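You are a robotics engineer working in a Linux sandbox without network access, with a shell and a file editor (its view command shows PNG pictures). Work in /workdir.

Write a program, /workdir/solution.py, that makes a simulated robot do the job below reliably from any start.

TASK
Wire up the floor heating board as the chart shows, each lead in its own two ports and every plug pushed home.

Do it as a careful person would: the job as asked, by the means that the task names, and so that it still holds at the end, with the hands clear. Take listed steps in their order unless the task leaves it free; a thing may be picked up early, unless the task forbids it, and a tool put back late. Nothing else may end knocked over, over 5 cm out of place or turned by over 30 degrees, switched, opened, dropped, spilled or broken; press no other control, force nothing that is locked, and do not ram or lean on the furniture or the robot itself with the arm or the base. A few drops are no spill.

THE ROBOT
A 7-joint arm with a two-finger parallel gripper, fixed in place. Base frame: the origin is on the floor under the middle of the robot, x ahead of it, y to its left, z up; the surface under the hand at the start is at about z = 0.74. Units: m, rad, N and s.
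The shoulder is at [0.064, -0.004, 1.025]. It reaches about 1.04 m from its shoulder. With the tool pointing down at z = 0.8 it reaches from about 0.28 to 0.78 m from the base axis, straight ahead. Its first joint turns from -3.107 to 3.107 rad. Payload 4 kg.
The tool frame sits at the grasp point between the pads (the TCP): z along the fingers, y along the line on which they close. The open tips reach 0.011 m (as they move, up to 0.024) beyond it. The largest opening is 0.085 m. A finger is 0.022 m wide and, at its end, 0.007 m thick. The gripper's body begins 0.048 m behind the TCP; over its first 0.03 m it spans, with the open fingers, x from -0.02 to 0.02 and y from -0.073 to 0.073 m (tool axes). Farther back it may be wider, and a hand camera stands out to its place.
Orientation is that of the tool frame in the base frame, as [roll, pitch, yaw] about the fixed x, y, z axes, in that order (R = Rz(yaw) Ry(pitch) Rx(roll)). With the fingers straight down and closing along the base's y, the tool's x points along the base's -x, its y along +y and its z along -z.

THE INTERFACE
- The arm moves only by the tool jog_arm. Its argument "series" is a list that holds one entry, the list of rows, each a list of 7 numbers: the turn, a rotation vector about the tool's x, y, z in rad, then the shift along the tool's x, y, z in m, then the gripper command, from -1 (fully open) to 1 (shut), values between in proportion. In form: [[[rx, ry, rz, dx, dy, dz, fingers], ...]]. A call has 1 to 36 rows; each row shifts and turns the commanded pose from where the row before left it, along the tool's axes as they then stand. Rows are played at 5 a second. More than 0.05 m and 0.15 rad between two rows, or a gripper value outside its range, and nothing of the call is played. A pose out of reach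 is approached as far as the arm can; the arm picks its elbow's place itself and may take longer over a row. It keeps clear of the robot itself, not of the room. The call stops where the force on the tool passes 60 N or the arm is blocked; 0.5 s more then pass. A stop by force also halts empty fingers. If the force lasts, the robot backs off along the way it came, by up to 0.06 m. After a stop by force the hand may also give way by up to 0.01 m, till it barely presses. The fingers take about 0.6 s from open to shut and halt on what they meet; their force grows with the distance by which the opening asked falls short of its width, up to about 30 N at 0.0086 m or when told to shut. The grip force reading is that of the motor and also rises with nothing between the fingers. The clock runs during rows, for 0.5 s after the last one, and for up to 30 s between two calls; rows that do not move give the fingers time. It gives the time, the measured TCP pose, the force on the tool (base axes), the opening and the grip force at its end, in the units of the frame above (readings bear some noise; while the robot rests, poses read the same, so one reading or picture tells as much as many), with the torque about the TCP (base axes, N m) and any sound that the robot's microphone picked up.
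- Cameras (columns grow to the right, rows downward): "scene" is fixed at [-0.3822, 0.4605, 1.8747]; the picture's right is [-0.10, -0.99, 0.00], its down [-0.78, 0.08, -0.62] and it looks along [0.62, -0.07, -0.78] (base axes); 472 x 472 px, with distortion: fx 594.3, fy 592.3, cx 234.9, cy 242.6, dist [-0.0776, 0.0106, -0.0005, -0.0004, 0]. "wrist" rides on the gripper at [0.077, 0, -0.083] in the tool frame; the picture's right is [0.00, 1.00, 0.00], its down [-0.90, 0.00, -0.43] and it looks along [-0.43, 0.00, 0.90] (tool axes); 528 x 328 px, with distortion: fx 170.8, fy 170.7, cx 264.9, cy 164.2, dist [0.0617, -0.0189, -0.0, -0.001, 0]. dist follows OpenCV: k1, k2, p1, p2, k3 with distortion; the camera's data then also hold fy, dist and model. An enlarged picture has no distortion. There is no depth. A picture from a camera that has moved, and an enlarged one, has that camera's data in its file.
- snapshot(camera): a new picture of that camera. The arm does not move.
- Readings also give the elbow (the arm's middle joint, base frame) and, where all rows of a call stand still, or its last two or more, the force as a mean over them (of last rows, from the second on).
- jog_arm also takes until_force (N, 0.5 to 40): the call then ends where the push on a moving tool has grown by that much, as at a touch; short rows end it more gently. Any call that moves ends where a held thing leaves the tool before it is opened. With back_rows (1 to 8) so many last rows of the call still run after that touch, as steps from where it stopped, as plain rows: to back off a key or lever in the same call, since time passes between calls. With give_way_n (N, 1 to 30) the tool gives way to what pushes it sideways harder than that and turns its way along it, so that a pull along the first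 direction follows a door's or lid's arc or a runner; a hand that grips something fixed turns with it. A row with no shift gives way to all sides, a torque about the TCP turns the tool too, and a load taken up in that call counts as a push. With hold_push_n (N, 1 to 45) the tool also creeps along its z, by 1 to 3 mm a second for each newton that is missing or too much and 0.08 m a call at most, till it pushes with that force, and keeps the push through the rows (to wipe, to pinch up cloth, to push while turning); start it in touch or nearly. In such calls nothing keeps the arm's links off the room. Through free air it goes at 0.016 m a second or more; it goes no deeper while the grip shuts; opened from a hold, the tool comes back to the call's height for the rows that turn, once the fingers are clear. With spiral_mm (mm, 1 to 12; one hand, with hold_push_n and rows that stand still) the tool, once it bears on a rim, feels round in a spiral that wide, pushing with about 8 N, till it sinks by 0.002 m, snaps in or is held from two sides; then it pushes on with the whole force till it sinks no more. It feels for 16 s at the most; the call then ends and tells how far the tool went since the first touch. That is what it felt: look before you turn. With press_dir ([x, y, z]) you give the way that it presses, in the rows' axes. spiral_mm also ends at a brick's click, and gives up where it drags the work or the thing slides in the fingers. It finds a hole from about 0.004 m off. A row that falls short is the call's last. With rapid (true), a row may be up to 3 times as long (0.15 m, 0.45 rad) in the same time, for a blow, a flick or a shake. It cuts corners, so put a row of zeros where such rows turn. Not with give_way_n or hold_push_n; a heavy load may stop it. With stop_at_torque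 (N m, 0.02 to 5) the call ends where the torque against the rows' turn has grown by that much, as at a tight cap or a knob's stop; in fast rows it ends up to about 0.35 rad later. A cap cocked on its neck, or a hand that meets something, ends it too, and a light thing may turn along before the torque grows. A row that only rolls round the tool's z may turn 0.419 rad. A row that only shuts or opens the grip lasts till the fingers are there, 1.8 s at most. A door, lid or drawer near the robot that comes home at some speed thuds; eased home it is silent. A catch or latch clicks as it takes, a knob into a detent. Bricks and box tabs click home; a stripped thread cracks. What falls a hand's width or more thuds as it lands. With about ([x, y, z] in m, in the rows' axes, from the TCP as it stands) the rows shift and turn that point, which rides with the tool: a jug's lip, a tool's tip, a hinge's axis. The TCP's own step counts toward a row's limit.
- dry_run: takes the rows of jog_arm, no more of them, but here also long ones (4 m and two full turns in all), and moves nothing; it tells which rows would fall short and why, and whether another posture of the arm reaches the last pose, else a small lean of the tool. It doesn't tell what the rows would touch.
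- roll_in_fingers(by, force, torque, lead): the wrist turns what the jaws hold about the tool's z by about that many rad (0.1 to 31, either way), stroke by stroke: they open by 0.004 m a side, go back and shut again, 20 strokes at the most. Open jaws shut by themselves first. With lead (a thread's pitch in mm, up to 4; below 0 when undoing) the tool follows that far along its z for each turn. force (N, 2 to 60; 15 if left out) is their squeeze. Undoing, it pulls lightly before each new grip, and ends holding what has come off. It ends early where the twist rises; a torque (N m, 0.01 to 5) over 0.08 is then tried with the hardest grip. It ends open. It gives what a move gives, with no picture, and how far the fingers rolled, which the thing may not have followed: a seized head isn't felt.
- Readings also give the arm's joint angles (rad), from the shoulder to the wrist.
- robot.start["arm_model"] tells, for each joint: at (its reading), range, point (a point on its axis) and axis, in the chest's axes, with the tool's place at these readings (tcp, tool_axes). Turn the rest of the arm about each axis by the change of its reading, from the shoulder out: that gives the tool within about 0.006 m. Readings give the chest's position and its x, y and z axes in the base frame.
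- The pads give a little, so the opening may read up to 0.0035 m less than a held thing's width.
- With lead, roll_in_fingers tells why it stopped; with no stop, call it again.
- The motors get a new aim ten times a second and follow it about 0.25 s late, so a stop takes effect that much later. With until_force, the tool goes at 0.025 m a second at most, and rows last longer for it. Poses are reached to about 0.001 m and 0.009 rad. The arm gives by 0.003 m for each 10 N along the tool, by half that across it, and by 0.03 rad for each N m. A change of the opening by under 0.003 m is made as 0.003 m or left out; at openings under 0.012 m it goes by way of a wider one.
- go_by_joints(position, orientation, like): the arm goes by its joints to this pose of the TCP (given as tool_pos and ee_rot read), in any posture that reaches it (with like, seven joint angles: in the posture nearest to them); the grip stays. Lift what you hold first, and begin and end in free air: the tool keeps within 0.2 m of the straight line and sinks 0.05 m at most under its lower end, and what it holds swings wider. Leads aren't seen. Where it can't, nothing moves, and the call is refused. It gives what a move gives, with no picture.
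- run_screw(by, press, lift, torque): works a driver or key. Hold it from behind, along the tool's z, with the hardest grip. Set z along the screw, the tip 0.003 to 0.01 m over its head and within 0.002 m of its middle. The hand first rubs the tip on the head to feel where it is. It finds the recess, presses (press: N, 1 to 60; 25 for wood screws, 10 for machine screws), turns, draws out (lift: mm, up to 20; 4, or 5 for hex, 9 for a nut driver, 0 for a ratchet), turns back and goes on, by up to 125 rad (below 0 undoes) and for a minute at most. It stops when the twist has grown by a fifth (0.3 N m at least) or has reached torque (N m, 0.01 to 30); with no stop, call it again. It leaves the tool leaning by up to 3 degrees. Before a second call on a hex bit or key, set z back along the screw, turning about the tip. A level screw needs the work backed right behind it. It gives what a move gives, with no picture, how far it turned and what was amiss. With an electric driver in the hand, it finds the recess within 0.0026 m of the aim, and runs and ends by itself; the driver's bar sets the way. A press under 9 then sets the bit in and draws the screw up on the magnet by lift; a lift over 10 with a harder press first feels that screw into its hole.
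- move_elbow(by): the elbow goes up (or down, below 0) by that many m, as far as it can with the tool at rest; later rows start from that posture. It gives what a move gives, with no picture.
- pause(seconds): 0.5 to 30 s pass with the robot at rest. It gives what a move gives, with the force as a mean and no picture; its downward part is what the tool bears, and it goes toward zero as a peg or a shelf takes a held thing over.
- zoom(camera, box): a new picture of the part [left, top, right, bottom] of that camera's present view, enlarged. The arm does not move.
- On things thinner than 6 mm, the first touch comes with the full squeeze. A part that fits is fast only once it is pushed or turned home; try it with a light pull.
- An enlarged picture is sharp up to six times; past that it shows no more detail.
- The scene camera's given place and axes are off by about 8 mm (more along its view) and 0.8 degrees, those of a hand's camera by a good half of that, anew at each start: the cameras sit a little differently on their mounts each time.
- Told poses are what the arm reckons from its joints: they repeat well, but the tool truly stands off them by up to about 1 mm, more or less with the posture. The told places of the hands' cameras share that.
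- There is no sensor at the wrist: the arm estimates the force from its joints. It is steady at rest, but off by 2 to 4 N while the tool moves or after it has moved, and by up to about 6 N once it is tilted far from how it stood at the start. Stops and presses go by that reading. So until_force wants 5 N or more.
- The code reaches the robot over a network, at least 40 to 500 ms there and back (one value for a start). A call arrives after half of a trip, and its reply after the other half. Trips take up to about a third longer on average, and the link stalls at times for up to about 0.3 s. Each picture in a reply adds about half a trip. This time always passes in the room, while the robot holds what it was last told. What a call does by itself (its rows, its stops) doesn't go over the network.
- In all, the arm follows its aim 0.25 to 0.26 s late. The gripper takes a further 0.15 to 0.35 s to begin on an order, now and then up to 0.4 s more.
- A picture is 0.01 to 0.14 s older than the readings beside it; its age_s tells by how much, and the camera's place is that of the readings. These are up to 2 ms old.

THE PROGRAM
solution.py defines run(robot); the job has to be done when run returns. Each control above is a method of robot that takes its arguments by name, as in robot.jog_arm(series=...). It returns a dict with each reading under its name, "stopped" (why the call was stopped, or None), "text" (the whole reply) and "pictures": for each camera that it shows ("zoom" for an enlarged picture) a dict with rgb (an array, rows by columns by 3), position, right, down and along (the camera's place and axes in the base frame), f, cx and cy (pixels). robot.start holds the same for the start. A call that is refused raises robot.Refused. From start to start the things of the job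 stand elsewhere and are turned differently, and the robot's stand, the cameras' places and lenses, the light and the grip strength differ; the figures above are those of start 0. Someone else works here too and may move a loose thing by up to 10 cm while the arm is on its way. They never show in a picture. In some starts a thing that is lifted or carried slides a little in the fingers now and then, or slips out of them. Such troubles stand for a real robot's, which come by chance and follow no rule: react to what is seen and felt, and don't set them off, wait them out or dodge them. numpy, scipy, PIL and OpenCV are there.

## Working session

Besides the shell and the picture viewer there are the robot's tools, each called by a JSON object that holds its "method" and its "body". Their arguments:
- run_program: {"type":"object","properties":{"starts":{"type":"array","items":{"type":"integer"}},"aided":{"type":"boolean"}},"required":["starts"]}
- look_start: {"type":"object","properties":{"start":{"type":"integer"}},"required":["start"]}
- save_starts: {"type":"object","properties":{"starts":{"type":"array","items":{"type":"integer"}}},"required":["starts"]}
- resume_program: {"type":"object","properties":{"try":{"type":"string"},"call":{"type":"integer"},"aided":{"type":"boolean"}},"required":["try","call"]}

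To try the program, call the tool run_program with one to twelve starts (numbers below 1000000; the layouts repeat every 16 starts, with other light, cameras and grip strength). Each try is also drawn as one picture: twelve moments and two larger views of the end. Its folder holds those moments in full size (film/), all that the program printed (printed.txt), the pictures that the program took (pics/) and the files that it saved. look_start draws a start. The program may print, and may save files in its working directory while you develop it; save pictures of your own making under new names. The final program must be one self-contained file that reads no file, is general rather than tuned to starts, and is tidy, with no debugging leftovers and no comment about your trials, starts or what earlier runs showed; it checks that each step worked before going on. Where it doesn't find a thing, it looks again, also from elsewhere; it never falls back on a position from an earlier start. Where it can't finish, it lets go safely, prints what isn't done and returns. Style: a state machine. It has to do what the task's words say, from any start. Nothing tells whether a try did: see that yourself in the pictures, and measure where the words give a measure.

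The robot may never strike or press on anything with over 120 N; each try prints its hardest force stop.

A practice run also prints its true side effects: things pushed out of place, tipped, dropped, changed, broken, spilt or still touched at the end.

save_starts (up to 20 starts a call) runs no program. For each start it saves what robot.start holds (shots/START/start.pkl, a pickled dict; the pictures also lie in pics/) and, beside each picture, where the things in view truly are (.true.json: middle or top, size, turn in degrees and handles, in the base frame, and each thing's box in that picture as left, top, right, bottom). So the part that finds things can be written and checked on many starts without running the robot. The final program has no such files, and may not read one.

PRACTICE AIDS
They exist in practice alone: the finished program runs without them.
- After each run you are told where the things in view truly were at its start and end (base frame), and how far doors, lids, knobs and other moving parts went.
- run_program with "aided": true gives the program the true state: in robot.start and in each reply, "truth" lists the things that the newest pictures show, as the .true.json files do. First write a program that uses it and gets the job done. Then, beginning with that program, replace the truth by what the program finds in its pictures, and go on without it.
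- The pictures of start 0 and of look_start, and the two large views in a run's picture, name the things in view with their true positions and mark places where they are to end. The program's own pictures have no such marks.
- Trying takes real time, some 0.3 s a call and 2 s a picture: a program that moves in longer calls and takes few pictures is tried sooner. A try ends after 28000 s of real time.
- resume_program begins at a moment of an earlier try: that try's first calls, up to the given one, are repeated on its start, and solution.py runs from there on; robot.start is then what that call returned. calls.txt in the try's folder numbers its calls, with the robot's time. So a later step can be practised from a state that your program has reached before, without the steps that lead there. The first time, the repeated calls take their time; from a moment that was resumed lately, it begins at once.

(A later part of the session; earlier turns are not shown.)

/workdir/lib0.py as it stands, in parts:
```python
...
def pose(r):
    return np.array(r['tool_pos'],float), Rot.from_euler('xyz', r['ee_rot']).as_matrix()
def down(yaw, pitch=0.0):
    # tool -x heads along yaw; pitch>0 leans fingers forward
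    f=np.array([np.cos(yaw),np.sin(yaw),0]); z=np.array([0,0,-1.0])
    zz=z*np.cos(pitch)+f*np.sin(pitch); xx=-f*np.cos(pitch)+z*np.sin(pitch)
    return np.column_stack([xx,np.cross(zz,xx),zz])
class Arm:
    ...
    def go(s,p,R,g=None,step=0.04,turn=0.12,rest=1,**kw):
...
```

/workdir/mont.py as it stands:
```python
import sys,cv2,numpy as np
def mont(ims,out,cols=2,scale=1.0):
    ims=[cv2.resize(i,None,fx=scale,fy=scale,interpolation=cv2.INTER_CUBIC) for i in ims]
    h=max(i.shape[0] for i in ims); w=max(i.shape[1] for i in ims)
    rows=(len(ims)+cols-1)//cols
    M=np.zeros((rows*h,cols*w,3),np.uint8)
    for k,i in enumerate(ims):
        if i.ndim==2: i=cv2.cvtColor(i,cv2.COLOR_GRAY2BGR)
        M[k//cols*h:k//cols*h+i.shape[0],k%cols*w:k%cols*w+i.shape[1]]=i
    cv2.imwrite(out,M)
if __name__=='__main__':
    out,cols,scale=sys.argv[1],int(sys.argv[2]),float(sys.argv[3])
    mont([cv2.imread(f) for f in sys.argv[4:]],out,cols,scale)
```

View /workdir/v/a.png

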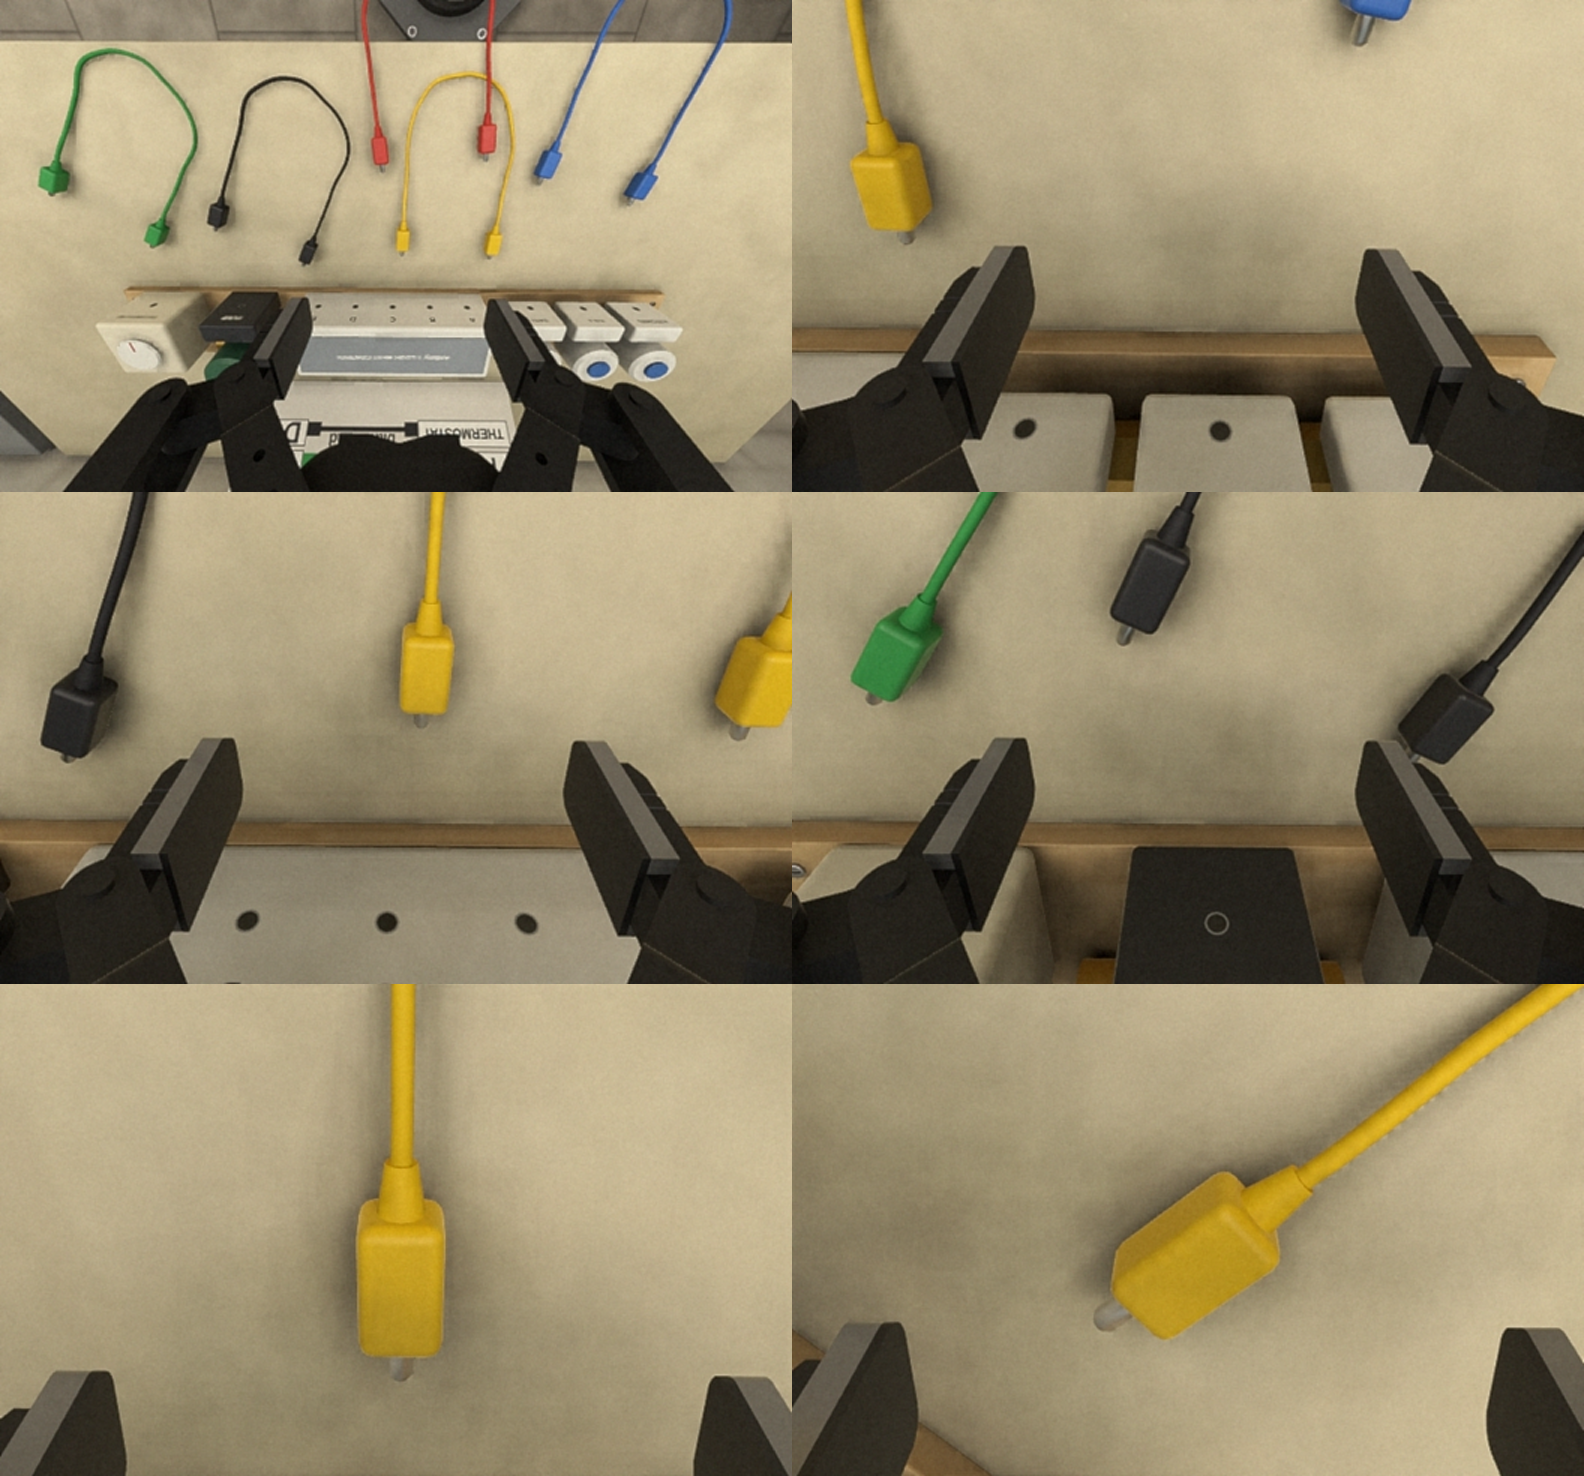

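```bash
cd /workdir; cat lib0.py > solution.py; cat >> solution.py <<'EOF'
def run(robot):
    a=Arm(robot); views=[]
    def Z(box,cam='wrist'):
        r=robot.zoom(camera=cam,box=box); views.append(r); return r
    yaw=np.radians(45)
    f=np.array([np.cos(yaw),np.sin(yaw),0]); l=np.array([-f[1],f[0],0])
    c=np.array([0.562,0.343,0])
    p=c-0.15*f+[0,0,1.03]; R=down(yaw)
    q=robot.start['joint angles']
    print(robot.dry_run(series=[[[0,0,1.0,0,0,0,-1]]])['text'])
    try:
        r=robot.go_by_joints(position=list(p),orientation=list(Rot.from_matrix(R).as_euler('xyz')),like=[q[0],q[1],q[2],q[3],-2.8,-q[5],0.0]); print(r['text']); a.last=r
    except robot.Refused as e: print('refused',e)
    Z([0,0,528,328])
    for t in (0.22,0,-0.24):
        for dy,pi,back,z in ((0,0.5,0.07,0.80),(0.6,0,0.07,0.80),(-0.6,0,0.07,0.80),(0,0,0.11,0.80)):
            r=a.go(c-back*f+t*l+[0,0,z],down(yaw+dy,pi)); print(r['joint angles'],r['elbow'])
            Z([150,170,380,313])
    r=a.go(c-0.15*f+[0,0,0.9],down(yaw,0.6)); Z([0,0,528,328]); Z([120,150,410,328])
    r=a.go(c-0.15*f+[0,0,0.9],down(yaw,0.0))
    for g in (-1,0,0.5,1):
        r=a.go(c-0.15*f+[0,0,0.85],down(yaw,0.0),g=g,rest=5); Z([164,160,364,284])
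    print(r.keys())
    pickle.dump(views,open('views.pkl','wb'))
EOF
```

```text
(no output)
```

{"method": "run_program", "body": {"starts": [8]}}

```text
start 8: the program ran to its end; ended at 56 s after 39 calls; force stops 0; side effects: none; picture: runs/004_start8/film.png
truly, at the start (base frame, m): red lead middle [0.344, 0.161, 0.738]; red plug middle [0.368, 0.28, 0.748], turned -39.0 degrees; red plug middle [0.456, 0.21, 0.748], turned -39.0 degrees; blue lead middle [0.215, 0.335, 0.742]; blue plug middle [0.275, 0.441, 0.748], turned -57.0 degrees; blue plug middle [0.337, 0.348, 0.748], turned -57.0 degrees; yellow lead middle [0.393, 0.268, 0.743]; yellow plug middle [0.434, 0.384, 0.748], turned -47.0 degrees; yellow plug middle [0.511, 0.301, 0.748], turned -47.0 degrees; green lead middle [0.624, 0.011, 0.743]; green plug middle [0.722, 0.083, 0.748], turned -81.0 degrees; green plug middle [0.74, -0.028, 0.748], turned -81.0 degrees; black lead middle [0.524, 0.142, 0.743]; black plug middle [0.609, 0.23, 0.748], turned -71.0 degrees; black plug middle [0.645, 0.124, 0.748], turned -71.0 degrees
truly, at the end (base frame, m): red lead middle [0.344, 0.161, 0.738]; red plug middle [0.368, 0.28, 0.748], turned -39.0 degrees; red plug middle [0.456, 0.21, 0.748], turned -39.0 degrees; blue lead middle [0.215, 0.335, 0.742]; blue plug middle [0.275, 0.441, 0.748], turned -57.0 degrees; blue plug middle [0.337, 0.348, 0.748], turned -57.0 degrees; yellow lead middle [0.393, 0.268, 0.743]; yellow plug middle [0.434, 0.384, 0.748], turned -47.0 degrees; yellow plug middle [0.511, 0.301, 0.748], turned -47.0 degrees; green lead middle [0.624, 0.011, 0.743]; green plug middle [0.722, 0.083, 0.748], turned -81.0 degrees; green plug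 middle [0.74, -0.028, 0.748], turned -81.0 degrees; black lead middle [0.524, 0.142, 0.743]; black plug middle [0.609, 0.23, 0.748], turned -71.0 degrees; black plug middle [0.645, 0.124, 0.748], turned -71.0 degrees; wiring chart middle [0.789, 0.536, 0.873], turned -45.0 degrees
e [-2.0, 1.9, 1.2] 0.0853 15.5 []
[0.644, 0.906, -0.628, 1.471, -2.541, -0.963, -0.054] [0.3268, 0.192, 1.2871]
go err [ 0.9 -0.2 -0.5] [ 0.0013 -0.0038  0.0012] None [-2.8, 2.4, 0.6] 0.0853 18.6 []
[0.738, 0.857, -0.438, 1.482, -2.716, -0.897, -1.124] [0.298, 0.2081, 1.3029]
go err [-0.1  0.4  0.2] [ 0.0039 -0.0017 -0.0068] None [-1.1, 1.4, 2.3] 0.0853 20.7 []
[0.644, 0.831, -0.599, 1.632, -2.562, -0.86, -0.698] [0.3101, 0.1799, 1.3111]
go err [-0.2  0.8 -0.6] [0.0003 0.0017 0.006 ] None [-2.6, 2.5, 0.6] 0.0853 23.0 []
[0.391, 0.677, -0.147, 2.025, -2.114, 0.066, -0.731] [0.3049, 0.0948, 1.3529]
go err [-0.3 -0.6  0.1] [-0.0019  0.0061 -0.0008] None [-1.3, 1.8, 2.7] 0.0853 25.6 []
[0.133, 0.991, -0.85, 1.461, -2.342, -1.065, 0.227] [0.4071, 0.0389, 1.2592]
go err [1.4 0.8 0.7] [-0.0057 -0.0052  0.0012] None [-0.9, 1.1, 1.1] 0.0853 28.7 []
[0.26, 0.894, -0.581, 1.468, -2.578, -0.949, -0.815] [0.377, 0.0781, 1.291]
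go err [-0.3 -0.4 -0.2] [ 0.0032 -0.0038 -0.0038] None [-1.0, 2.6, 0.0] 0.0853 30.8 []
[0.127, 0.876, -0.735, 1.632, -2.433, -0.913, -0.349] [0.379, 0.034, 1.2969]
go err [-0.2  0.1 -1.2] [-0.0013  0.0058 -0.0001] None [-3.4, 0.7, 1.2] 0.0853 33.4 []
[-0.433, 1.037, -0.86, 1.566, -2.307, -0.483, 0.12] [0.3839, -0.1579, 1.2431]
go err [-0.   0.4 -0.1] [0.003  0.0051 0.0072] None [-0.7, 2.3, 0.3] 0.0853 36.0 []
[-0.136, 1.176, -0.913, 1.012, -2.283, -1.295, 0.756] [0.442, -0.06, 1.191]
go err [-0.2  0.5  0.2] [-0.0046 -0.0059 -0.0058] None [-0.5, 1.7, 0.7] 0.0853 39.3 []
[-0.077, 1.105, -0.705, 1.033, -2.466, -1.206, -0.386] [0.432, -0.035, 1.2181]
go err [0.8 0.4 0.7] [ 0.0032 -0.001  -0.0018] None [-1.0, 1.7, 1.6] 0.0853 41.5 []
[-0.204, 1.086, -0.836, 1.19, -2.356, -1.178, 0.15] [0.421, -0.0822, 1.2252]
go err [-0.7 -1.1 -0.6] [ 0.0023 -0.0005  0.0021] None [-2.9, 2.1, 0.6] 0.0853 44.3 []
go err [-0.4 -0.6 -0.5] [-0.0033  0.0038  0.0032] None [-1.8, 1.0, -0.1] 0.0853 47.0 []
go err [0.2 0.6 0.7] [ 0.001  -0.0018 -0.0018] None [-1.7, 2.0, 2.3] 0.0853 49.1 []
go err [ 0.1 -0.4 -0.1] [ 0.001  -0.0018 -0.0018] None [-0.4, 0.7, 1.0] 0.0424 51.2 []
go err [-0.  -0.4 -0.2] [ 0.001  -0.0018 -0.0018] None [-0.3, 0.7, 1.1] 0.0216 53.4 []
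go err [ 0.1  0.5 -0.2] [ 0.001  -0.0018 -0.0018] None [-0.2, -0.6, 0.2] 0.0 55.5 []
dict_keys(['stopped', 'text', 'time', 'tool_pos', 'ee_rot', 'force', 'mean force', 'torque', 'finger_gap', 'finger_force', 'joint angles', 'elbow', "joints allow a turn about the tool's z of", 'chest position', 'chest axes', 'pictures'])
```

```bash
cd /workdir; head -40 runs/004_start8/printed.txt; ls runs/004_start8; python3 - <<'EOF'
import pickle,cv2
from mont import mont
V=pickle.load(open('runs/004_start8/views.pkl','rb'))
ims=[v['pictures']['zoom']['rgb'][...,::-1] for v in V]
mont(ims,'v/a.png',4,0.85)
EOF
```

```text
every row is in reach
time: 9.9
tool_pos: [0.4563, 0.2373, 1.0297]
ee_rot: [-3.138, -0.002, -2.356]
force: [0.0, 0.9, 0.2]
torque: [0.13, 0.01, 0.04]
finger_gap: 0.0853
finger_force: 0.0
joint angles: [0.281, 0.414, -0.394, 1.422, -2.979, -1.337, 0.103]
elbow: [0.222, 0.0411, 1.4111]
chest position: [0.0, 0.0, 1.0248]
chest axes: [[1.0, 0.0, 0.0], [0.0, 1.0, 0.0], [0.0, 0.0, 1.0]]
go err [-0.8  0.5  0.8] [0.0042 0.0028 0.0009] None [-3.5, 2.3, 0.6] 0.0853 12.9 []
[1.251, 0.67, 0.269, 2.044, -2.506, 0.051, -0.937] [0.148, 0.248, 1.353]
go err [-0.1  0.5  0.8] [-0.0021 -0.0002 -0.0018] None [-2.0, 1.9, 1.2] 0.0853 15.5 []
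[0.644, 0.906, -0.628, 1.471, -2.541, -0.963, -0.054] [0.3268, 0.192, 1.2871]
go err [ 0.9 -0.2 -0.5] [ 0.0013 -0.0038  0.0012] None [-2.8, 2.4, 0.6] 0.0853 18.6 []
[0.738, 0.857, -0.438, 1.482, -2.716, -0.897, -1.124] [0.298, 0.2081, 1.3029]
go err [-0.1  0.4  0.2] [ 0.0039 -0.0017 -0.0068] None [-1.1, 1.4, 2.3] 0.0853 20.7 []
[0.644, 0.831, -0.599, 1.632, -2.562, -0.86, -0.698] [0.3101, 0.1799, 1.3111]
go err [-0.2  0.8 -0.6] [0.0003 0.0017 0.006 ] None [-2.6, 2.5, 0.6] 0.0853 23.0 []
[0.391, 0.677, -0.147, 2.025, -2.114, 0.066, -0.731] [0.3049, 0.0948, 1.3529]
go err [-0.3 -0.6  0.1] [-0.0019  0.0061 -0.0008] None [-1.3, 1.8, 2.7] 0.0853 25.6 []
[0.133, 0.991, -0.85, 1.461, -2.342, -1.065, 0.227] [0.4071, 0.0389, 1.2592]
go err [1.4 0.8 0.7] [-0.0057 -0.0052  0.0012] None [-0.9, 1.1, 1.1] 0.0853 28.7 []
[0.26, 0.894, -0.581, 1.468, -2.578, -0.949, -0.815] [0.377, 0.0781, 1.291]
go err [-0.3 -0.4 -0.2] [ 0.0032 -0.0038 -0.0038] None [-1.0, 2.6, 0.0] 0.0853 30.8 []
[0.127, 0.876, -0.735, 1.632, -2.433, -0.913, -0.349] [0.379, 0.034, 1.2969]
go err [-0.2  0.1 -1.2] [-0.0013  0.0058 -0.0001] None [-3.4, 0.7, 1.2] 0.0853 33.4 []
[-0.433, 1.037, -0.86, 1.566, -2.307, -0.483, 0.12] [0.3839, -0.1579, 1.2431]
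go err [-0.   0.4 -0.1] [0.003  0.0051 0.0072] None [-0.7, 2.3, 0.3] 0.0853 36.0 []
[-0.136, 1.176, -0.913, 1.012, -2.283, -1.295, 0.756] [0.442, -0.06, 1.191]
go err [-0.2  0.5  0.2] [-0.0046 -0.0059 -0.0058] None [-0.5, 1.7, 0.7] 0.0853 39.3 []
[-0.077, 1.105, -0.705, 1.033, -2.466, -1.206, -0.386] [0.432, -0.035, 1.2181]
go err [0.8 0.4 0.7] [ 0.0032 -0.001  -0.0018] None [-1.0, 1.7, 1.6] 0.0853 41.5 []
[-0.204, 1.086, -0.836, 1.19, -2.356, -1.178, 0.15] [0.421, -0.0822, 1.2252]
go err [-0.7 -1.1 -0.6] [ 0.0023 -0.0005  0.0021] None [-2.9, 2.1, 0.6] 0.0853 44.3 []
go err [-0.4 -0.6 -0.5] [-0.0033  0.0038  0.0032] None [-1.8, 1.0, -0.1] 0.0853 47.0 []
go err [0.2 0.6 0.7] [ 0.001  -0.0018 -0.0018] None [-1.7, 2.0, 2.3] 0.0853 49.1 []
go err [ 0.1 -0.4 -0.1] [ 0.001  -0.0018 -0.0018] None [-0.4, 0.7, 1.0] 0.0424 51.2 []
calls.txt
film
film.png
pics
printed.txt
solution.py
views.pkl
```

View /workdir/v/a.png

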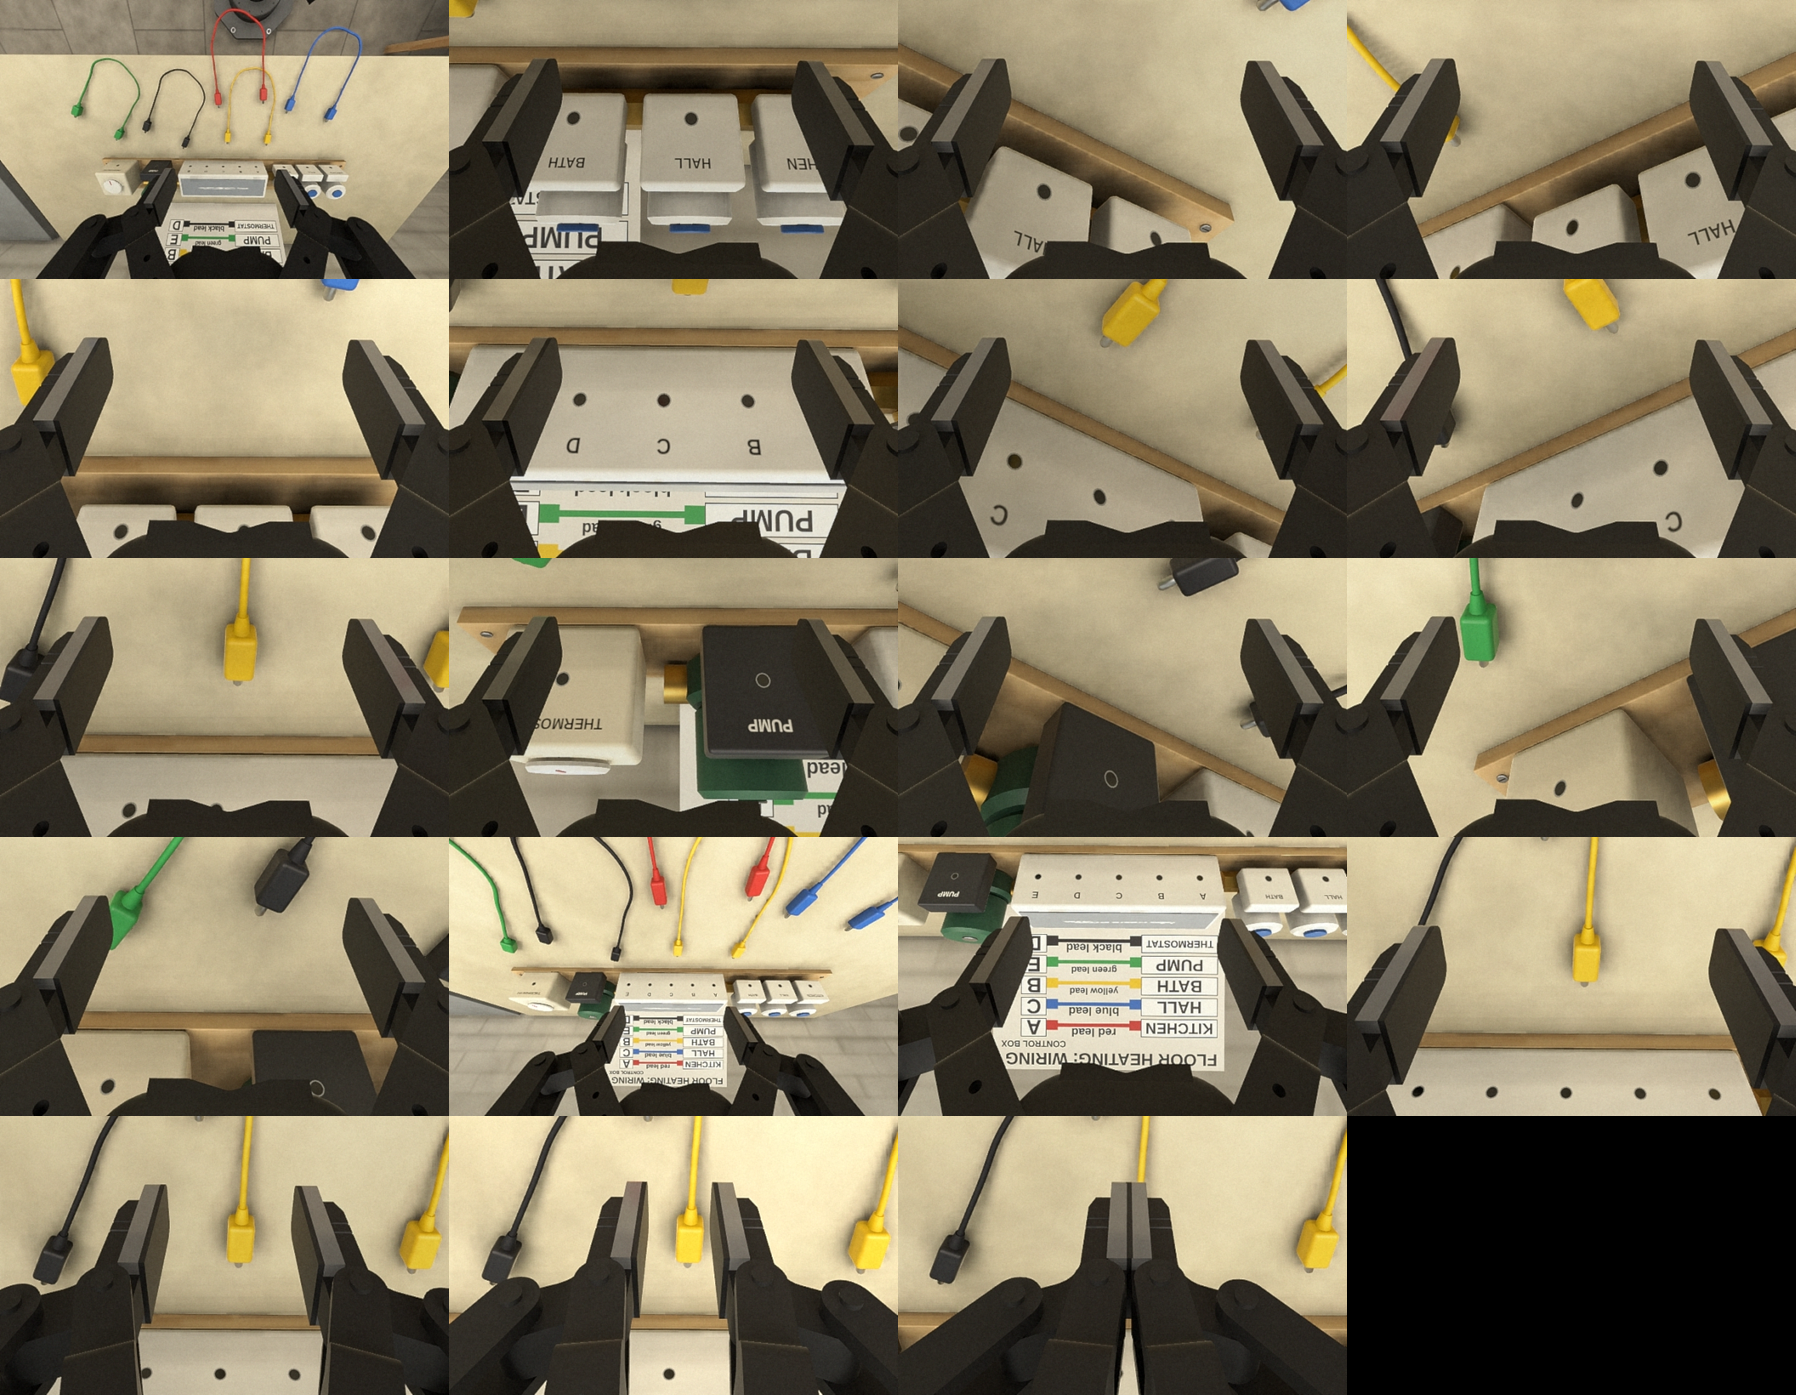

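View /workdir/runs/004_start8/film.png

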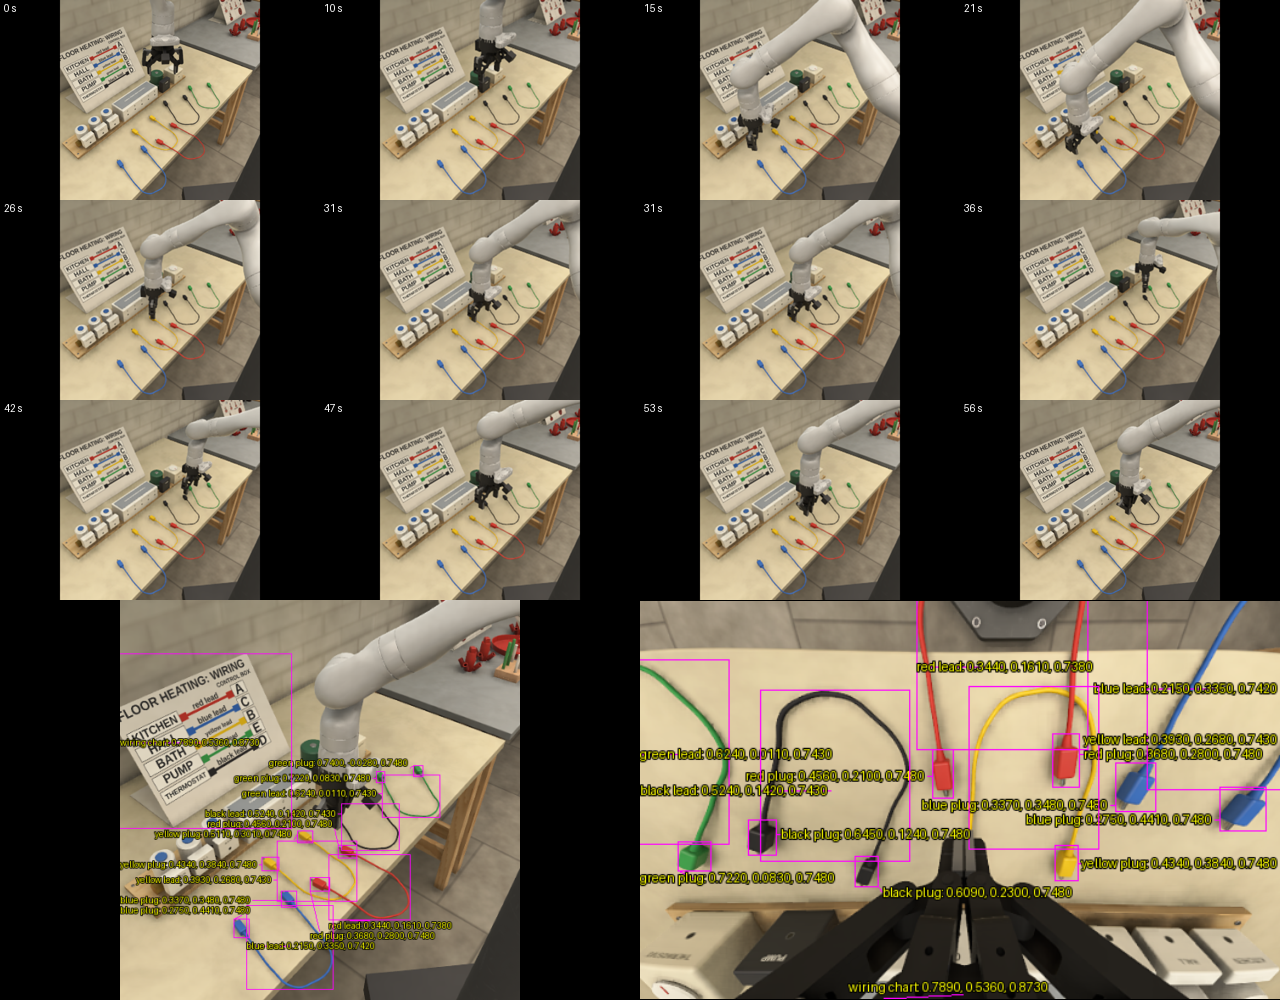

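```bash
cd /workdir; cat > ba0.py <<'EOF'
import pickle,cv2,numpy as np
from scipy.optimize import least_squares
from scipy.spatial.transform import Rotation as Rot
from mont import mont
np.set_printoptions(precision=4,suppress=True,linewidth=170)
V=pickle.load(open('runs/004_start8/views.pkl','rb'))
def cam(p): return np.array(p['position']),np.column_stack([p['right'],p['down'],p['along']])
def proj(p,X,h=np.zeros(7)):
    c,R=cam(p); c=c+R@h[:3]; R=R@Rot.from_rotvec(h[3:6]).as_matrix()
    x=(X-c)@R; return x[...,:2]/x[...,2:]*p['f']*(1+h[6])+[p['cx'],p['cy']],x[...,2]
yaw=np.radians(45); f=np.array([np.cos(yaw),np.sin(yaw),0]); l=np.array([-f[1],f[0],0]); c=np.array([0.562,0.343,0.78])
# ports from the picture 14 (overview), manual pixels
p=V[13]['pictures']['zoom']
g=cv2.cvtColor(p['rgb'],cv2.COLOR_RGB2GRAY)
cv2.imwrite('v/b.png',cv2.resize(p['rgb'][130:230,60:470,::-1],None,fx=4,fy=4,interpolation=cv2.INTER_CUBIC))
def dots(p):
    g=cv2.cvtColor(p['rgb'],cv2.COLOR_RGB2GRAY).astype(np.float32)
    out=[]
    bg=cv2.morphologyEx(g,cv2.MORPH_CLOSE,np.ones((25,25),np.uint8))
    m=((g<0.6*bg)&(bg>90)).astype(np.uint8)
    n,lab,st,ce=cv2.connectedComponentsWithStats(m)
    for i in range(1,n):
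        x,y,w,h,a=st[i]
        if 2<=a<400 and max(w,h)<2.2*min(w,h) and a>0.62*w*h:
            s=np.s_[max(y-2,0):y+h+2,max(x-2,0):x+w+2]
            wt=np.clip((0.9-g[s]/bg[s])/0.45,0,1); yy,xx=np.mgrid[s[0].start:s[0].start+wt.shape[0],s[1].start:s[1].start+wt.shape[1]]
            out.append([(wt*xx).sum()/wt.sum(),(wt*yy).sum()/wt.sum(),a])
    return np.array(out).reshape(-1,3)
D=dots(p); cc,R=cam(p)
for d in D:
    r=R@[(d[0]-p['cx'])/p['f'],(d[1]-p['cy'])/p['f'],1]; X=cc+r*((c-cc)@f)/(r@f); print(d,(X-c)@l,X[2])
EOF
python3 ba0.py
```

```text
[395.1765  19.4599   2.    ] 0.47059775520371905 0.18036937501851968
[238.5322  57.5185   2.    ] -0.06761634525009769 0.4271494960485768
[239.5444  61.3702   2.    ] -0.06347810467368245 0.44635780261699476
[374.3206  73.8494   4.    ] 0.2896225468106247 0.5028120018411901
[361.4042  92.5801   6.    ] 0.2343082972321488 0.5770727233608783
[265.9723 120.9657   4.    ] 0.006928202805740966 0.6683336410831635
[120.4241 157.2911   2.    ] -0.2597604543242979 0.7582192071085901
[ 84.1278 161.4833   2.    ] -0.3210936913552081 0.7670840893430826
[ 99.3965 172.2886   8.    ] -0.2832636919191327 0.78895827679522
[210.8789 173.1604   8.    ] -0.08985661923711268 0.7908808032433936
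[235.9375 173.3366   7.    ] -0.04641468432889347 0.7912742958397301
[260.999  173.5661   7.    ] -0.002972125971995268 0.7917712547909882
[286.0415 173.7661   8.    ] 0.04042158472707135 0.7922105500084099
[311.113  173.9638   8.    ] 0.08385457060006449 0.7926454913117651
[353.5479 174.3161   8.    ] 0.1573334268695732 0.7934155756633212
[389.0018 174.5801   7.    ] 0.2187156679737292 0.7940000555443135
[424.5578 174.8484   8.    ] 0.28025598876776475 0.7945928441146399
[287.2263 185.3337   2.    ] 0.040896592273847024 0.813799246991391
[313.0359 185.3365   4.    ] 0.08401834046998742 0.8138671930647654
[185.9591 194.361    2.    ] -0.12431608624757819 0.8293020246676159
[319.1899 196.7246   2.    ] 0.09099324405417439 0.8336454727663356
[357.7297 197.2921   4.    ] 0.1529575940468635 0.8347003733142087
[408.466  213.4096   2.    ] 0.22378482789116538 0.8605036204047865
[283.3933 214.5273   2.    ] 0.031528011848161876 0.8618030664208969
[304.057  215.1039   2.    ] 0.0630027609435129 0.8627341241954609
[305.6113 215.0771   2.    ] 0.06538052497457025 0.8626987247993186
[311.6635 215.0638   9.    ] 0.07462350336764331 0.8626977450491529
[314.9213 215.4603   2.    ] 0.0795063129752812 0.8633022850891173
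[316.7594 215.5849   4.    ] 0.08228031398203586 0.8634945505601269
[230.2592 216.2673   4.    ] -0.04932135118319424 0.864241277366926
[247.4402 216.2901   8.    ] -0.02324647283531183 0.8643293250110984
[295.0882 228.2055  27.    ] 0.047490495415965284 0.8816390646099845
[257.1612 229.8085   9.    ] -0.008185085557944977 0.8837327015657336
[234.0394 230.3903   2.    ] -0.04189269503039953 0.8844556087374116
[236.4702 230.2759   4.    ] -0.03836103126859646 0.8843065766855989
[239.67   230.5437   7.    ] -0.033669633763098346 0.8846854048780818
[208.6966 240.1603  46.    ] -0.0767494832732226 0.8974387823637746
[239.2464 243.836    3.    ] -0.03308174759786519 0.9022872368649923
[246.4097 243.7587   4.    ] -0.02301693786342107 0.9022138797319192
[231.9344 243.8701   2.    ] -0.04335388724338104 0.9023046478861421
[235.7139 255.2795   6.    ] -0.03692799009078035 0.9164545030674959
[240.8729 255.4919   4.    ] -0.029876438623110613 0.9167287103098757
[242.2663 268.5575   6.    ] -0.027073105722730265 0.9319104678772911
[255.0596 268.5499   6.    ] -0.010203387178353715 0.9319507659044067
[257.671  269.3874   2.    ] -0.006745599676815921 0.9328997639153822
[233.3636 269.6019   2.    ] -0.03870826210420522 0.9330467115989909
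[197.4767 276.4881   8.    ] -0.08440880370863149 0.9404724037809237
[190.3926 276.5122   2.    ] -0.09354656671308123 0.9404710296029207
[204.9807 276.4491   2.    ] -0.07472851090243765 0.9404593190932156
[210.9695 276.8401   6.    ] -0.06693068255734975 0.940904401768651
[223.8968 276.728    2.    ] -0.05026166810153516 0.9408336397582208
[214.2262 277.1149   2.    ] -0.06268645379865037 0.9412129781319992
[271.3158 286.2439  22.    ] 0.010745554413210534 0.9510490497060565
```

```bash
cd /workdir; sed -i '/^D=dots(p)/,$d' ba0.py; cat >> ba0.py <<'EOF'
s0=np.array([.2803,.2187,.1573,.0839,.0404,-.003,-.0464,-.0899,-.178,-.2833])
P0=c+s0[:,None]*l; P0[:,2]=0.792+s0*0.01
names='KIT HALL BATH A B C D E PUMP THERM'.split()
def ring(p,u):
    g=cv2.cvtColor(p['rgb'],cv2.COLOR_RGB2GRAY).astype(np.float32)
    t=g-cv2.morphologyEx(g,cv2.MORPH_OPEN,np.ones((5,5),np.uint8))
    m=cv2.dilate((t>18).astype(np.uint8),np.ones((2,2)))
    n,lab,st,ce=cv2.connectedComponentsWithStats(m); out=[]
    for i in range(1,n):
        x,y,w,h,a=st[i]
        if 6<min(w,h) and max(w,h)<30 and np.hypot(*(ce[i]-u))<40 and g[int(ce[i][1]),int(ce[i][0])]<70:
            yy,xx=np.nonzero((lab==i)&(t>12)); 
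            if len(xx)>10: e=cv2.fitEllipse(np.column_stack([xx,yy]).astype(np.float32)); out.append([*e[0],0])
    return np.array(out).reshape(-1,3)
P=P0.copy(); h=np.zeros(7)
for it,gate in enumerate((0.012,0.006,0.003,0.002)):
    obs=[]
    for vi,v in enumerate(V):
        p=v['pictures']['zoom']; D=dots(p); U,z=proj(p,P,h)
        for k in range(10):
            DD=D if k!=8 else ring(p,U[k])
            if len(DD)==0 or z[k]<0: continue
            d=np.hypot(*(DD[:,:2]-U[k]).T); j=d.argmin()
            if d[j]*z[k]/p['f']<gate and (k==8 or DD[j,2]>0.35*(0.003*p['f']/z[k])**2*3.14): obs.append((vi,k,DD[j,:2],z[k],DD[j,2]))
    def res(x):
        r=[(proj(V[vi]['pictures']['zoom'],x[7:].reshape(-1,3)[k],x[:7])[0]-u)*z/V[vi]['pictures']['zoom']['f']*1000 for vi,k,u,z,a in obs]
        return np.concatenate(r+[x[:6]/0.005*0.3,x[6:7]/0.005*0.3,(x[7:]-P0.ravel())])
    s=least_squares(res,np.r_[h,P.ravel()],loss='soft_l1',f_scale=0.4,x_scale=0.001); h=s.x[:7]; P=s.x[7:].reshape(-1,3)
    print(len(obs),h,np.median(np.abs(s.fun[:2*len(obs)])))
for o,r in zip(obs,s.fun.reshape(-1)[:2*len(obs)].reshape(-1,2)): print(o[0],names[o[1]],np.round(r,2),round(2*np.sqrt(o[4]/3.14)*o[3]/V[o[0]]['pictures']['zoom']['f']*1000,1),end=' | ')
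print()
u=P[0]-P[9]; u[2]=0; u/=np.linalg.norm(u); n=np.array([u[1],-u[0],0]); print(np.degrees(np.arctan2(n[1],n[0])),P[5])
for k in range(10): print(names[k],(P[k]-P[5])@u,(P[k]-P[5])@n,P[k,2])
pickle.dump((P,h),open('ba8.pkl','wb'))
EOF
python3 ba0.py
```

```text
46 [-0.0017 -0.0026 -0.0058 -0.0031 -0.0031 -0.0063 -0.0013] 0.12435432381024039
55 [-0.0015 -0.0028 -0.006  -0.0037 -0.003  -0.0071 -0.0014] 0.13662728374527844
55 [-0.0015 -0.0028 -0.006  -0.0037 -0.003  -0.0071 -0.0014] 0.13748321714851555
55 [-0.0015 -0.0028 -0.006  -0.0037 -0.003  -0.0071 -0.0014] 0.13748449830658954
0 KIT [-0.11  0.09] 4.6 | 0 HALL [ 0.01 -0.14] 4.6 | 0 BATH [ 0.03 -0.17] 3.8 | 0 A [0.29 1.33] 3.8 | 0 B [0.16 0.21] 4.6 | 0 C [0.21 0.08] 3.8 | 0 D [ 0.02 -0.02] 3.8 | 0 E [0.1  0.04] 3.8 | 0 THERM [-0.2   0.22] 3.8 | 1 HALL [-0.15  0.08] 6.9 | 1 BATH [-0.04  0.01] 6.9 | 2 KIT [0.4  0.18] 5.8 | 2 HALL [0.12 0.06] 6.5 | 2 BATH [-0.29 -0.08] 6.8 | 3 HALL [0.17 0.13] 6.7 | 3 BATH [0.27 0.1 ] 6.4 | 3 A [-0.32 -0.18] 7.7 | 4 KIT [-0.16 -0.08] 7.2 | 4 BATH [0.07 0.13] 7.2 | 5 B [0.13 0.13] 6.9 | 5 C [0.14 0.14] 6.9 | 5 D [0.09 0.01] 6.9 | 6 B [0.08 0.02] 6.4 | 6 C [-0.05  0.06] 6.6 | 7 C [0.03 0.07] 6.5 | 7 D [ 0.04 -0.01] 6.3 | 8 D [-0.14 -0.01] 7.2 | 9 THERM [0.05 0.08] 6.8 | 11 THERM [-0.02 -0.15] 6.2 | 12 THERM [ 0.11 -0.38] 7.1 | 13 KIT [-0.02 -0.02] 5.8 | 13 HALL [0.21 0.13] 5.5 | 13 BATH [0.37 0.05] 5.9 | 13 A [0.31 0.19] 5.9 | 13 B [0.29 0.34] 5.9 | 13 C [0.36 0.34] 5.5 | 13 D [0.4 0.3] 5.5 | 13 E [0.4  0.24] 5.9 | 13 THERM [-0.    0.23] 5.9 | 14 HALL [-0.39 -0.49] 6.3 | 14 BATH [-0.27 -0.57] 6.3 | 14 A [-0.14 -0.44] 6.3 | 14 B [-0.17 -0.25] 6.3 | 14 C [-0.06 -0.26] 6.0 | 14 D [-0.04 -0.35] 6.2 | 14 E [-0.09 -0.37] 6.3 | 14 PUMP [ 0. -0.] 0.0 | 15 A [-0.26  0.01] 6.8 | 15 B [-0.31 -0.04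] 6.7 | 15 C [-0.29  0.03] 6.8 | 15 D [-0.33  0.  ] 6.8 | 15 E [-0.42 -0.02] 6.8 | 16 B [-0.2  -0.28] 6.8 | 16 C [-0.11 -0.19] 6.8 | 17 C [-0.17 -0.26] 6.8 | 
45.04447534697584 [0.5723 0.3461 0.7859]
KIT 0.29964977442766716 -0.000361677624417546 0.7863803002969322
HALL 0.23515415237545784 0.00027387031639954177 0.7861036958779808
BATH 0.17025431129829935 0.00039883285313402415 0.7858335872463823
A 0.0926763712070496 0.002118511064814853 0.7849093278291354
B 0.045902966114091774 -0.00012070994710391272 0.7860909107253466
C 0.0 0.0 0.7859236304837202
D -0.046031522258511245 0.0001025014996830299 0.7856489613325164
E -0.09196502790117539 -0.00032573960835286366 0.785734002868344
PUMP -0.17836019710695228 -0.012491135319282488 0.7920081029803993
THERM -0.29710801019874233 -0.0003616776244175805 0.7852759161284831
```

```bash
cd /workdir; cat lib0.py > solution.py; cat >> solution.py <<'EOF'
def run(robot):
    a=Arm(robot); views=[]
    def Z(box,cam='wrist'):
        r=robot.zoom(camera=cam,box=box); views.append(r)
        for t in r.get('truth',[]):
            if t['name']=='yellow plug': print('   ',t)
        return r
    yaw=np.radians(45.04)
    f=np.array([np.cos(yaw),np.sin(yaw),0]); l=np.array([-f[1],f[0],0])
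    c=np.array([0.5723,0.3461,0.7859])
    p=c-0.15*f+[0,0,0.24]; R=down(yaw)
    q=robot.start['joint angles']
    a.last=robot.go_by_joints(position=list(p),orientation=list(Rot.from_matrix(R).as_euler('xyz')),like=[q[0],q[1],q[2],q[3],-2.8,-q[5],0.0])
    B=[214,160,314,222]
    for (x,y,ya),s in (((0.434,0.384,43),0.170),):
        Rg=down(np.radians(ya))
        a.go([x,y,0.80],Rg,g=-0.1); Z(B)
        a.go([x,y,0.7665],Rg,step=0.012); Z(B)
        a.go([x,y,0.7665],Rg,g=1,rest=5); Z(B); print(a.last['text'])
        a.go([x,y,0.8045],Rg,step=0.012); Z(B); Z([218,180,306,235])
        port=c+s*l+[0,0,0.0185]
        a.go(port-0.04*f,R,step=0.02); Z(B)
        a.go(port-0.028*f,R,step=0.02); Z(B)
        for i in range(12):
            r=robot.jog_arm(series=[[[0,0,0,-0.0018,0,0,1],[0,0,0,0,0,0,1],[0,0,0,0,0,0,1]]]); a.last=r
            d=np.array(r['tool_pos'])-port
            print(i,np.round([d@f*1000,d@l*1000,d[2]*1000],1),r['ee_rot'],'F',np.round([np.dot(r['mean force'],f),np.dot(r['mean force'],l),r['mean force'][2]],1),r['finger_gap'],[x for x in r['text'].split('\n') if 'sound' in x or 'hear' in x or 'click' in x],r['stopped'])
            if i%3==2: Z(B)
        print(r['text'])
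        p,Rr=pose(r)
        a.go(p,Rr,g=0.3,rest=5); Z(B)
        a.go(p+[0,0,0.04],Rr); Z([200,140,328,220]); Z([0,0,528,328]); Z([60,200,260,400],'scene')
    pickle.dump(views,open('views.pkl','wb'))
EOF
```

```text
(no output)
```

{"method": "run_program", "body": {"starts": [8], "aided": true}}

```text
start 8: the program ran to its end; ended at 46 s after 36 calls; force stops 0; side effects: none; picture: runs/005_start8/film.png
truly, at the start (base frame, m): red lead middle [0.344, 0.161, 0.738]; red plug middle [0.368, 0.28, 0.748], turned -39.0 degrees; red plug middle [0.456, 0.21, 0.748], turned -39.0 degrees; blue lead middle [0.215, 0.335, 0.742]; blue plug middle [0.275, 0.441, 0.748], turned -57.0 degrees; blue plug middle [0.337, 0.348, 0.748], turned -57.0 degrees; yellow lead middle [0.393, 0.268, 0.743]; yellow plug middle [0.434, 0.384, 0.748], turned -47.0 degrees; yellow plug middle [0.511, 0.301, 0.748], turned -47.0 degrees; green lead middle [0.624, 0.011, 0.743]; green plug middle [0.722, 0.083, 0.748], turned -81.0 degrees; green plug middle [0.74, -0.028, 0.748], turned -81.0 degrees; black lead middle [0.524, 0.142, 0.743]; black plug middle [0.609, 0.23, 0.748], turned -71.0 degrees; black plug middle [0.645, 0.124, 0.748], turned -71.0 degrees
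truly, at the end (base frame, m): red lead middle [0.344, 0.161, 0.738]; red plug middle [0.368, 0.28, 0.748], turned -39.0 degrees; red plug middle [0.456, 0.21, 0.748], turned -39.0 degrees; blue lead middle [0.215, 0.335, 0.742]; blue plug middle [0.275, 0.441, 0.748], turned -57.0 degrees; blue plug middle [0.337, 0.348, 0.748], turned -57.0 degrees; yellow lead middle [0.389, 0.323, 0.757]; yellow plug middle [0.442, 0.456, 0.786], turned -45.0 degrees; yellow plug middle [0.511, 0.303, 0.748], turned -60.0 degrees; green lead middle [0.624, 0.011, 0.743]; green plug middle [0.722, 0.083, 0.748], turned -81.0 degrees; green plug middle [0.74, -0.028, 0.748], turned -81.0 degrees; black lead middle [0.524, 0.142, 0.743]; black plug middle [0.609, 0.23, 0.748], turned -71.0 degrees; black plug middle [0.645, 0.124, 0.748], turned -71.0 degrees; wiring chart middle [0.789, 0.536, 0.873], turned -45.0 degrees
tre': [0.511, 0.303, 0.748], 'size': [0.016, 0.016, 0.048], 'yaw': -59.0, 'tilt': 90, 'foot_top_z': [0.74, 0.756]}
9 [-13.9  -0.1  -0.8] [-3.136, -0.012, -2.356] F [-9.4  0.7  1.5] 0.0159 ['heard: snap'] None
10 [-13.5  -0.1  -0.8] [-3.136, -0.012, -2.356] F [-13.4   0.8   2.9] 0.0159 [] None
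11 [-13.5  -0.1  -0.8] [-3.136, -0.014, -2.356] F [-16.1  -0.    3.7] 0.0159 [] None
    {'name': 'yellow plug', 'centre': [0.442, 0.456, 0.786], 'size': [0.016, 0.016, 0.048], 'yaw': -45.0, 'tilt': 88, 'foot_top_z': [0.777, 0.795]}
    {'name': 'yellow plug', 'centre': [0.511, 0.303, 0.748], 'size': [0.016, 0.016, 0.048], 'yaw': -60.0, 'tilt': 90, 'foot_top_z': [0.74, 0.756]}
time: 40.6
tool_pos: [0.4426, 0.4566, 0.8036]
ee_rot: [-3.136, -0.014, -2.356]
force: [-11.4, -11.4, 3.6]
mean force: [-11.39, -11.42, 3.66]
torque: [-0.37, -0.16, 0.01]
finger_gap: 0.0159
finger_force: 31.3
joint angles: [0.644, 0.981, -0.492, 1.201, -2.677, -1.086, -0.386]
elbow: [0.3421, 0.204, 1.2619]
joints allow a turn about the tool's z of: [2.793, -3.665]
chest position: [-0.0003, -0.0003, 1.0248]
chest axes: [[1.0, 0.0, 0.0003], [0.0, 1.0, 0.0003], [-0.0003, -0.0003, 1.0]]
go err [-0.1  0.   0. ] [0. 0. 0.] None [-0.8, 0.9, 1.2] 0.03 44.0 []
    {'name': 'yellow plug', 'centre': [0.442, 0.456, 0.786], 'size': [0.016, 0.016, 0.048], 'yaw': -45.0, 'tilt': 88, 'foot_top_z': [0.777, 0.795]}
    {'name': 'yellow plug', 'centre': [0.511, 0.303, 0.748], 'size': [0.016, 0.016, 0.048], 'yaw': -60.0, 'tilt': 90, 'foot_top_z': [0.74, 0.756]}
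go err [ 2.4  2.7 -3. ] [ 0.0015  0.0086 -0.0001] None [-3.1, -1.5, -3.2] 0.0297 45.5 []
    {'name': 'yellow plug', 'centre': [0.442, 0.456, 0.786], 'size': [0.016, 0.016, 0.048], 'yaw': -45.0, 'tilt': 88, 'foot_top_z': [0.777, 0.795]}
    {'name': 'yellow plug', 'centre': [0.511, 0.303, 0.748], 'size': [0.016, 0.016, 0.048], 'yaw': -60.0, 'tilt': 90, 'foot_top_z': [0.74, 0.756]}
    {'name': 'yellow plug', 'centre': [0.442, 0.456, 0.786], 'size': [0.016, 0.016, 0.048], 'yaw': -45.0, 'tilt': 88, 'foot_top_z': [0.777, 0.795]}
    {'name': 'yellow plug', 'centre': [0.511, 0.303, 0.748], 'size': [0.016, 0.016, 0.048], 'yaw': -60.0, 'tilt': 90, 'foot_top_z': [0.74, 0.756]}
    {'name': 'yellow plug', 'centre': [0.442, 0.456, 0.786], 'size': [0.016, 0.016, 0.048], 'yaw': -45.0, 'tilt': 88, 'foot_top_z': [0.777, 0.795]}
    {'name': 'yellow plug', 'centre': [0.511, 0.303, 0.748], 'size': [0.016, 0.016, 0.048], 'yaw': -60.0, 'tilt': 90, 'foot_top_z': [0.74, 0.756]}
```

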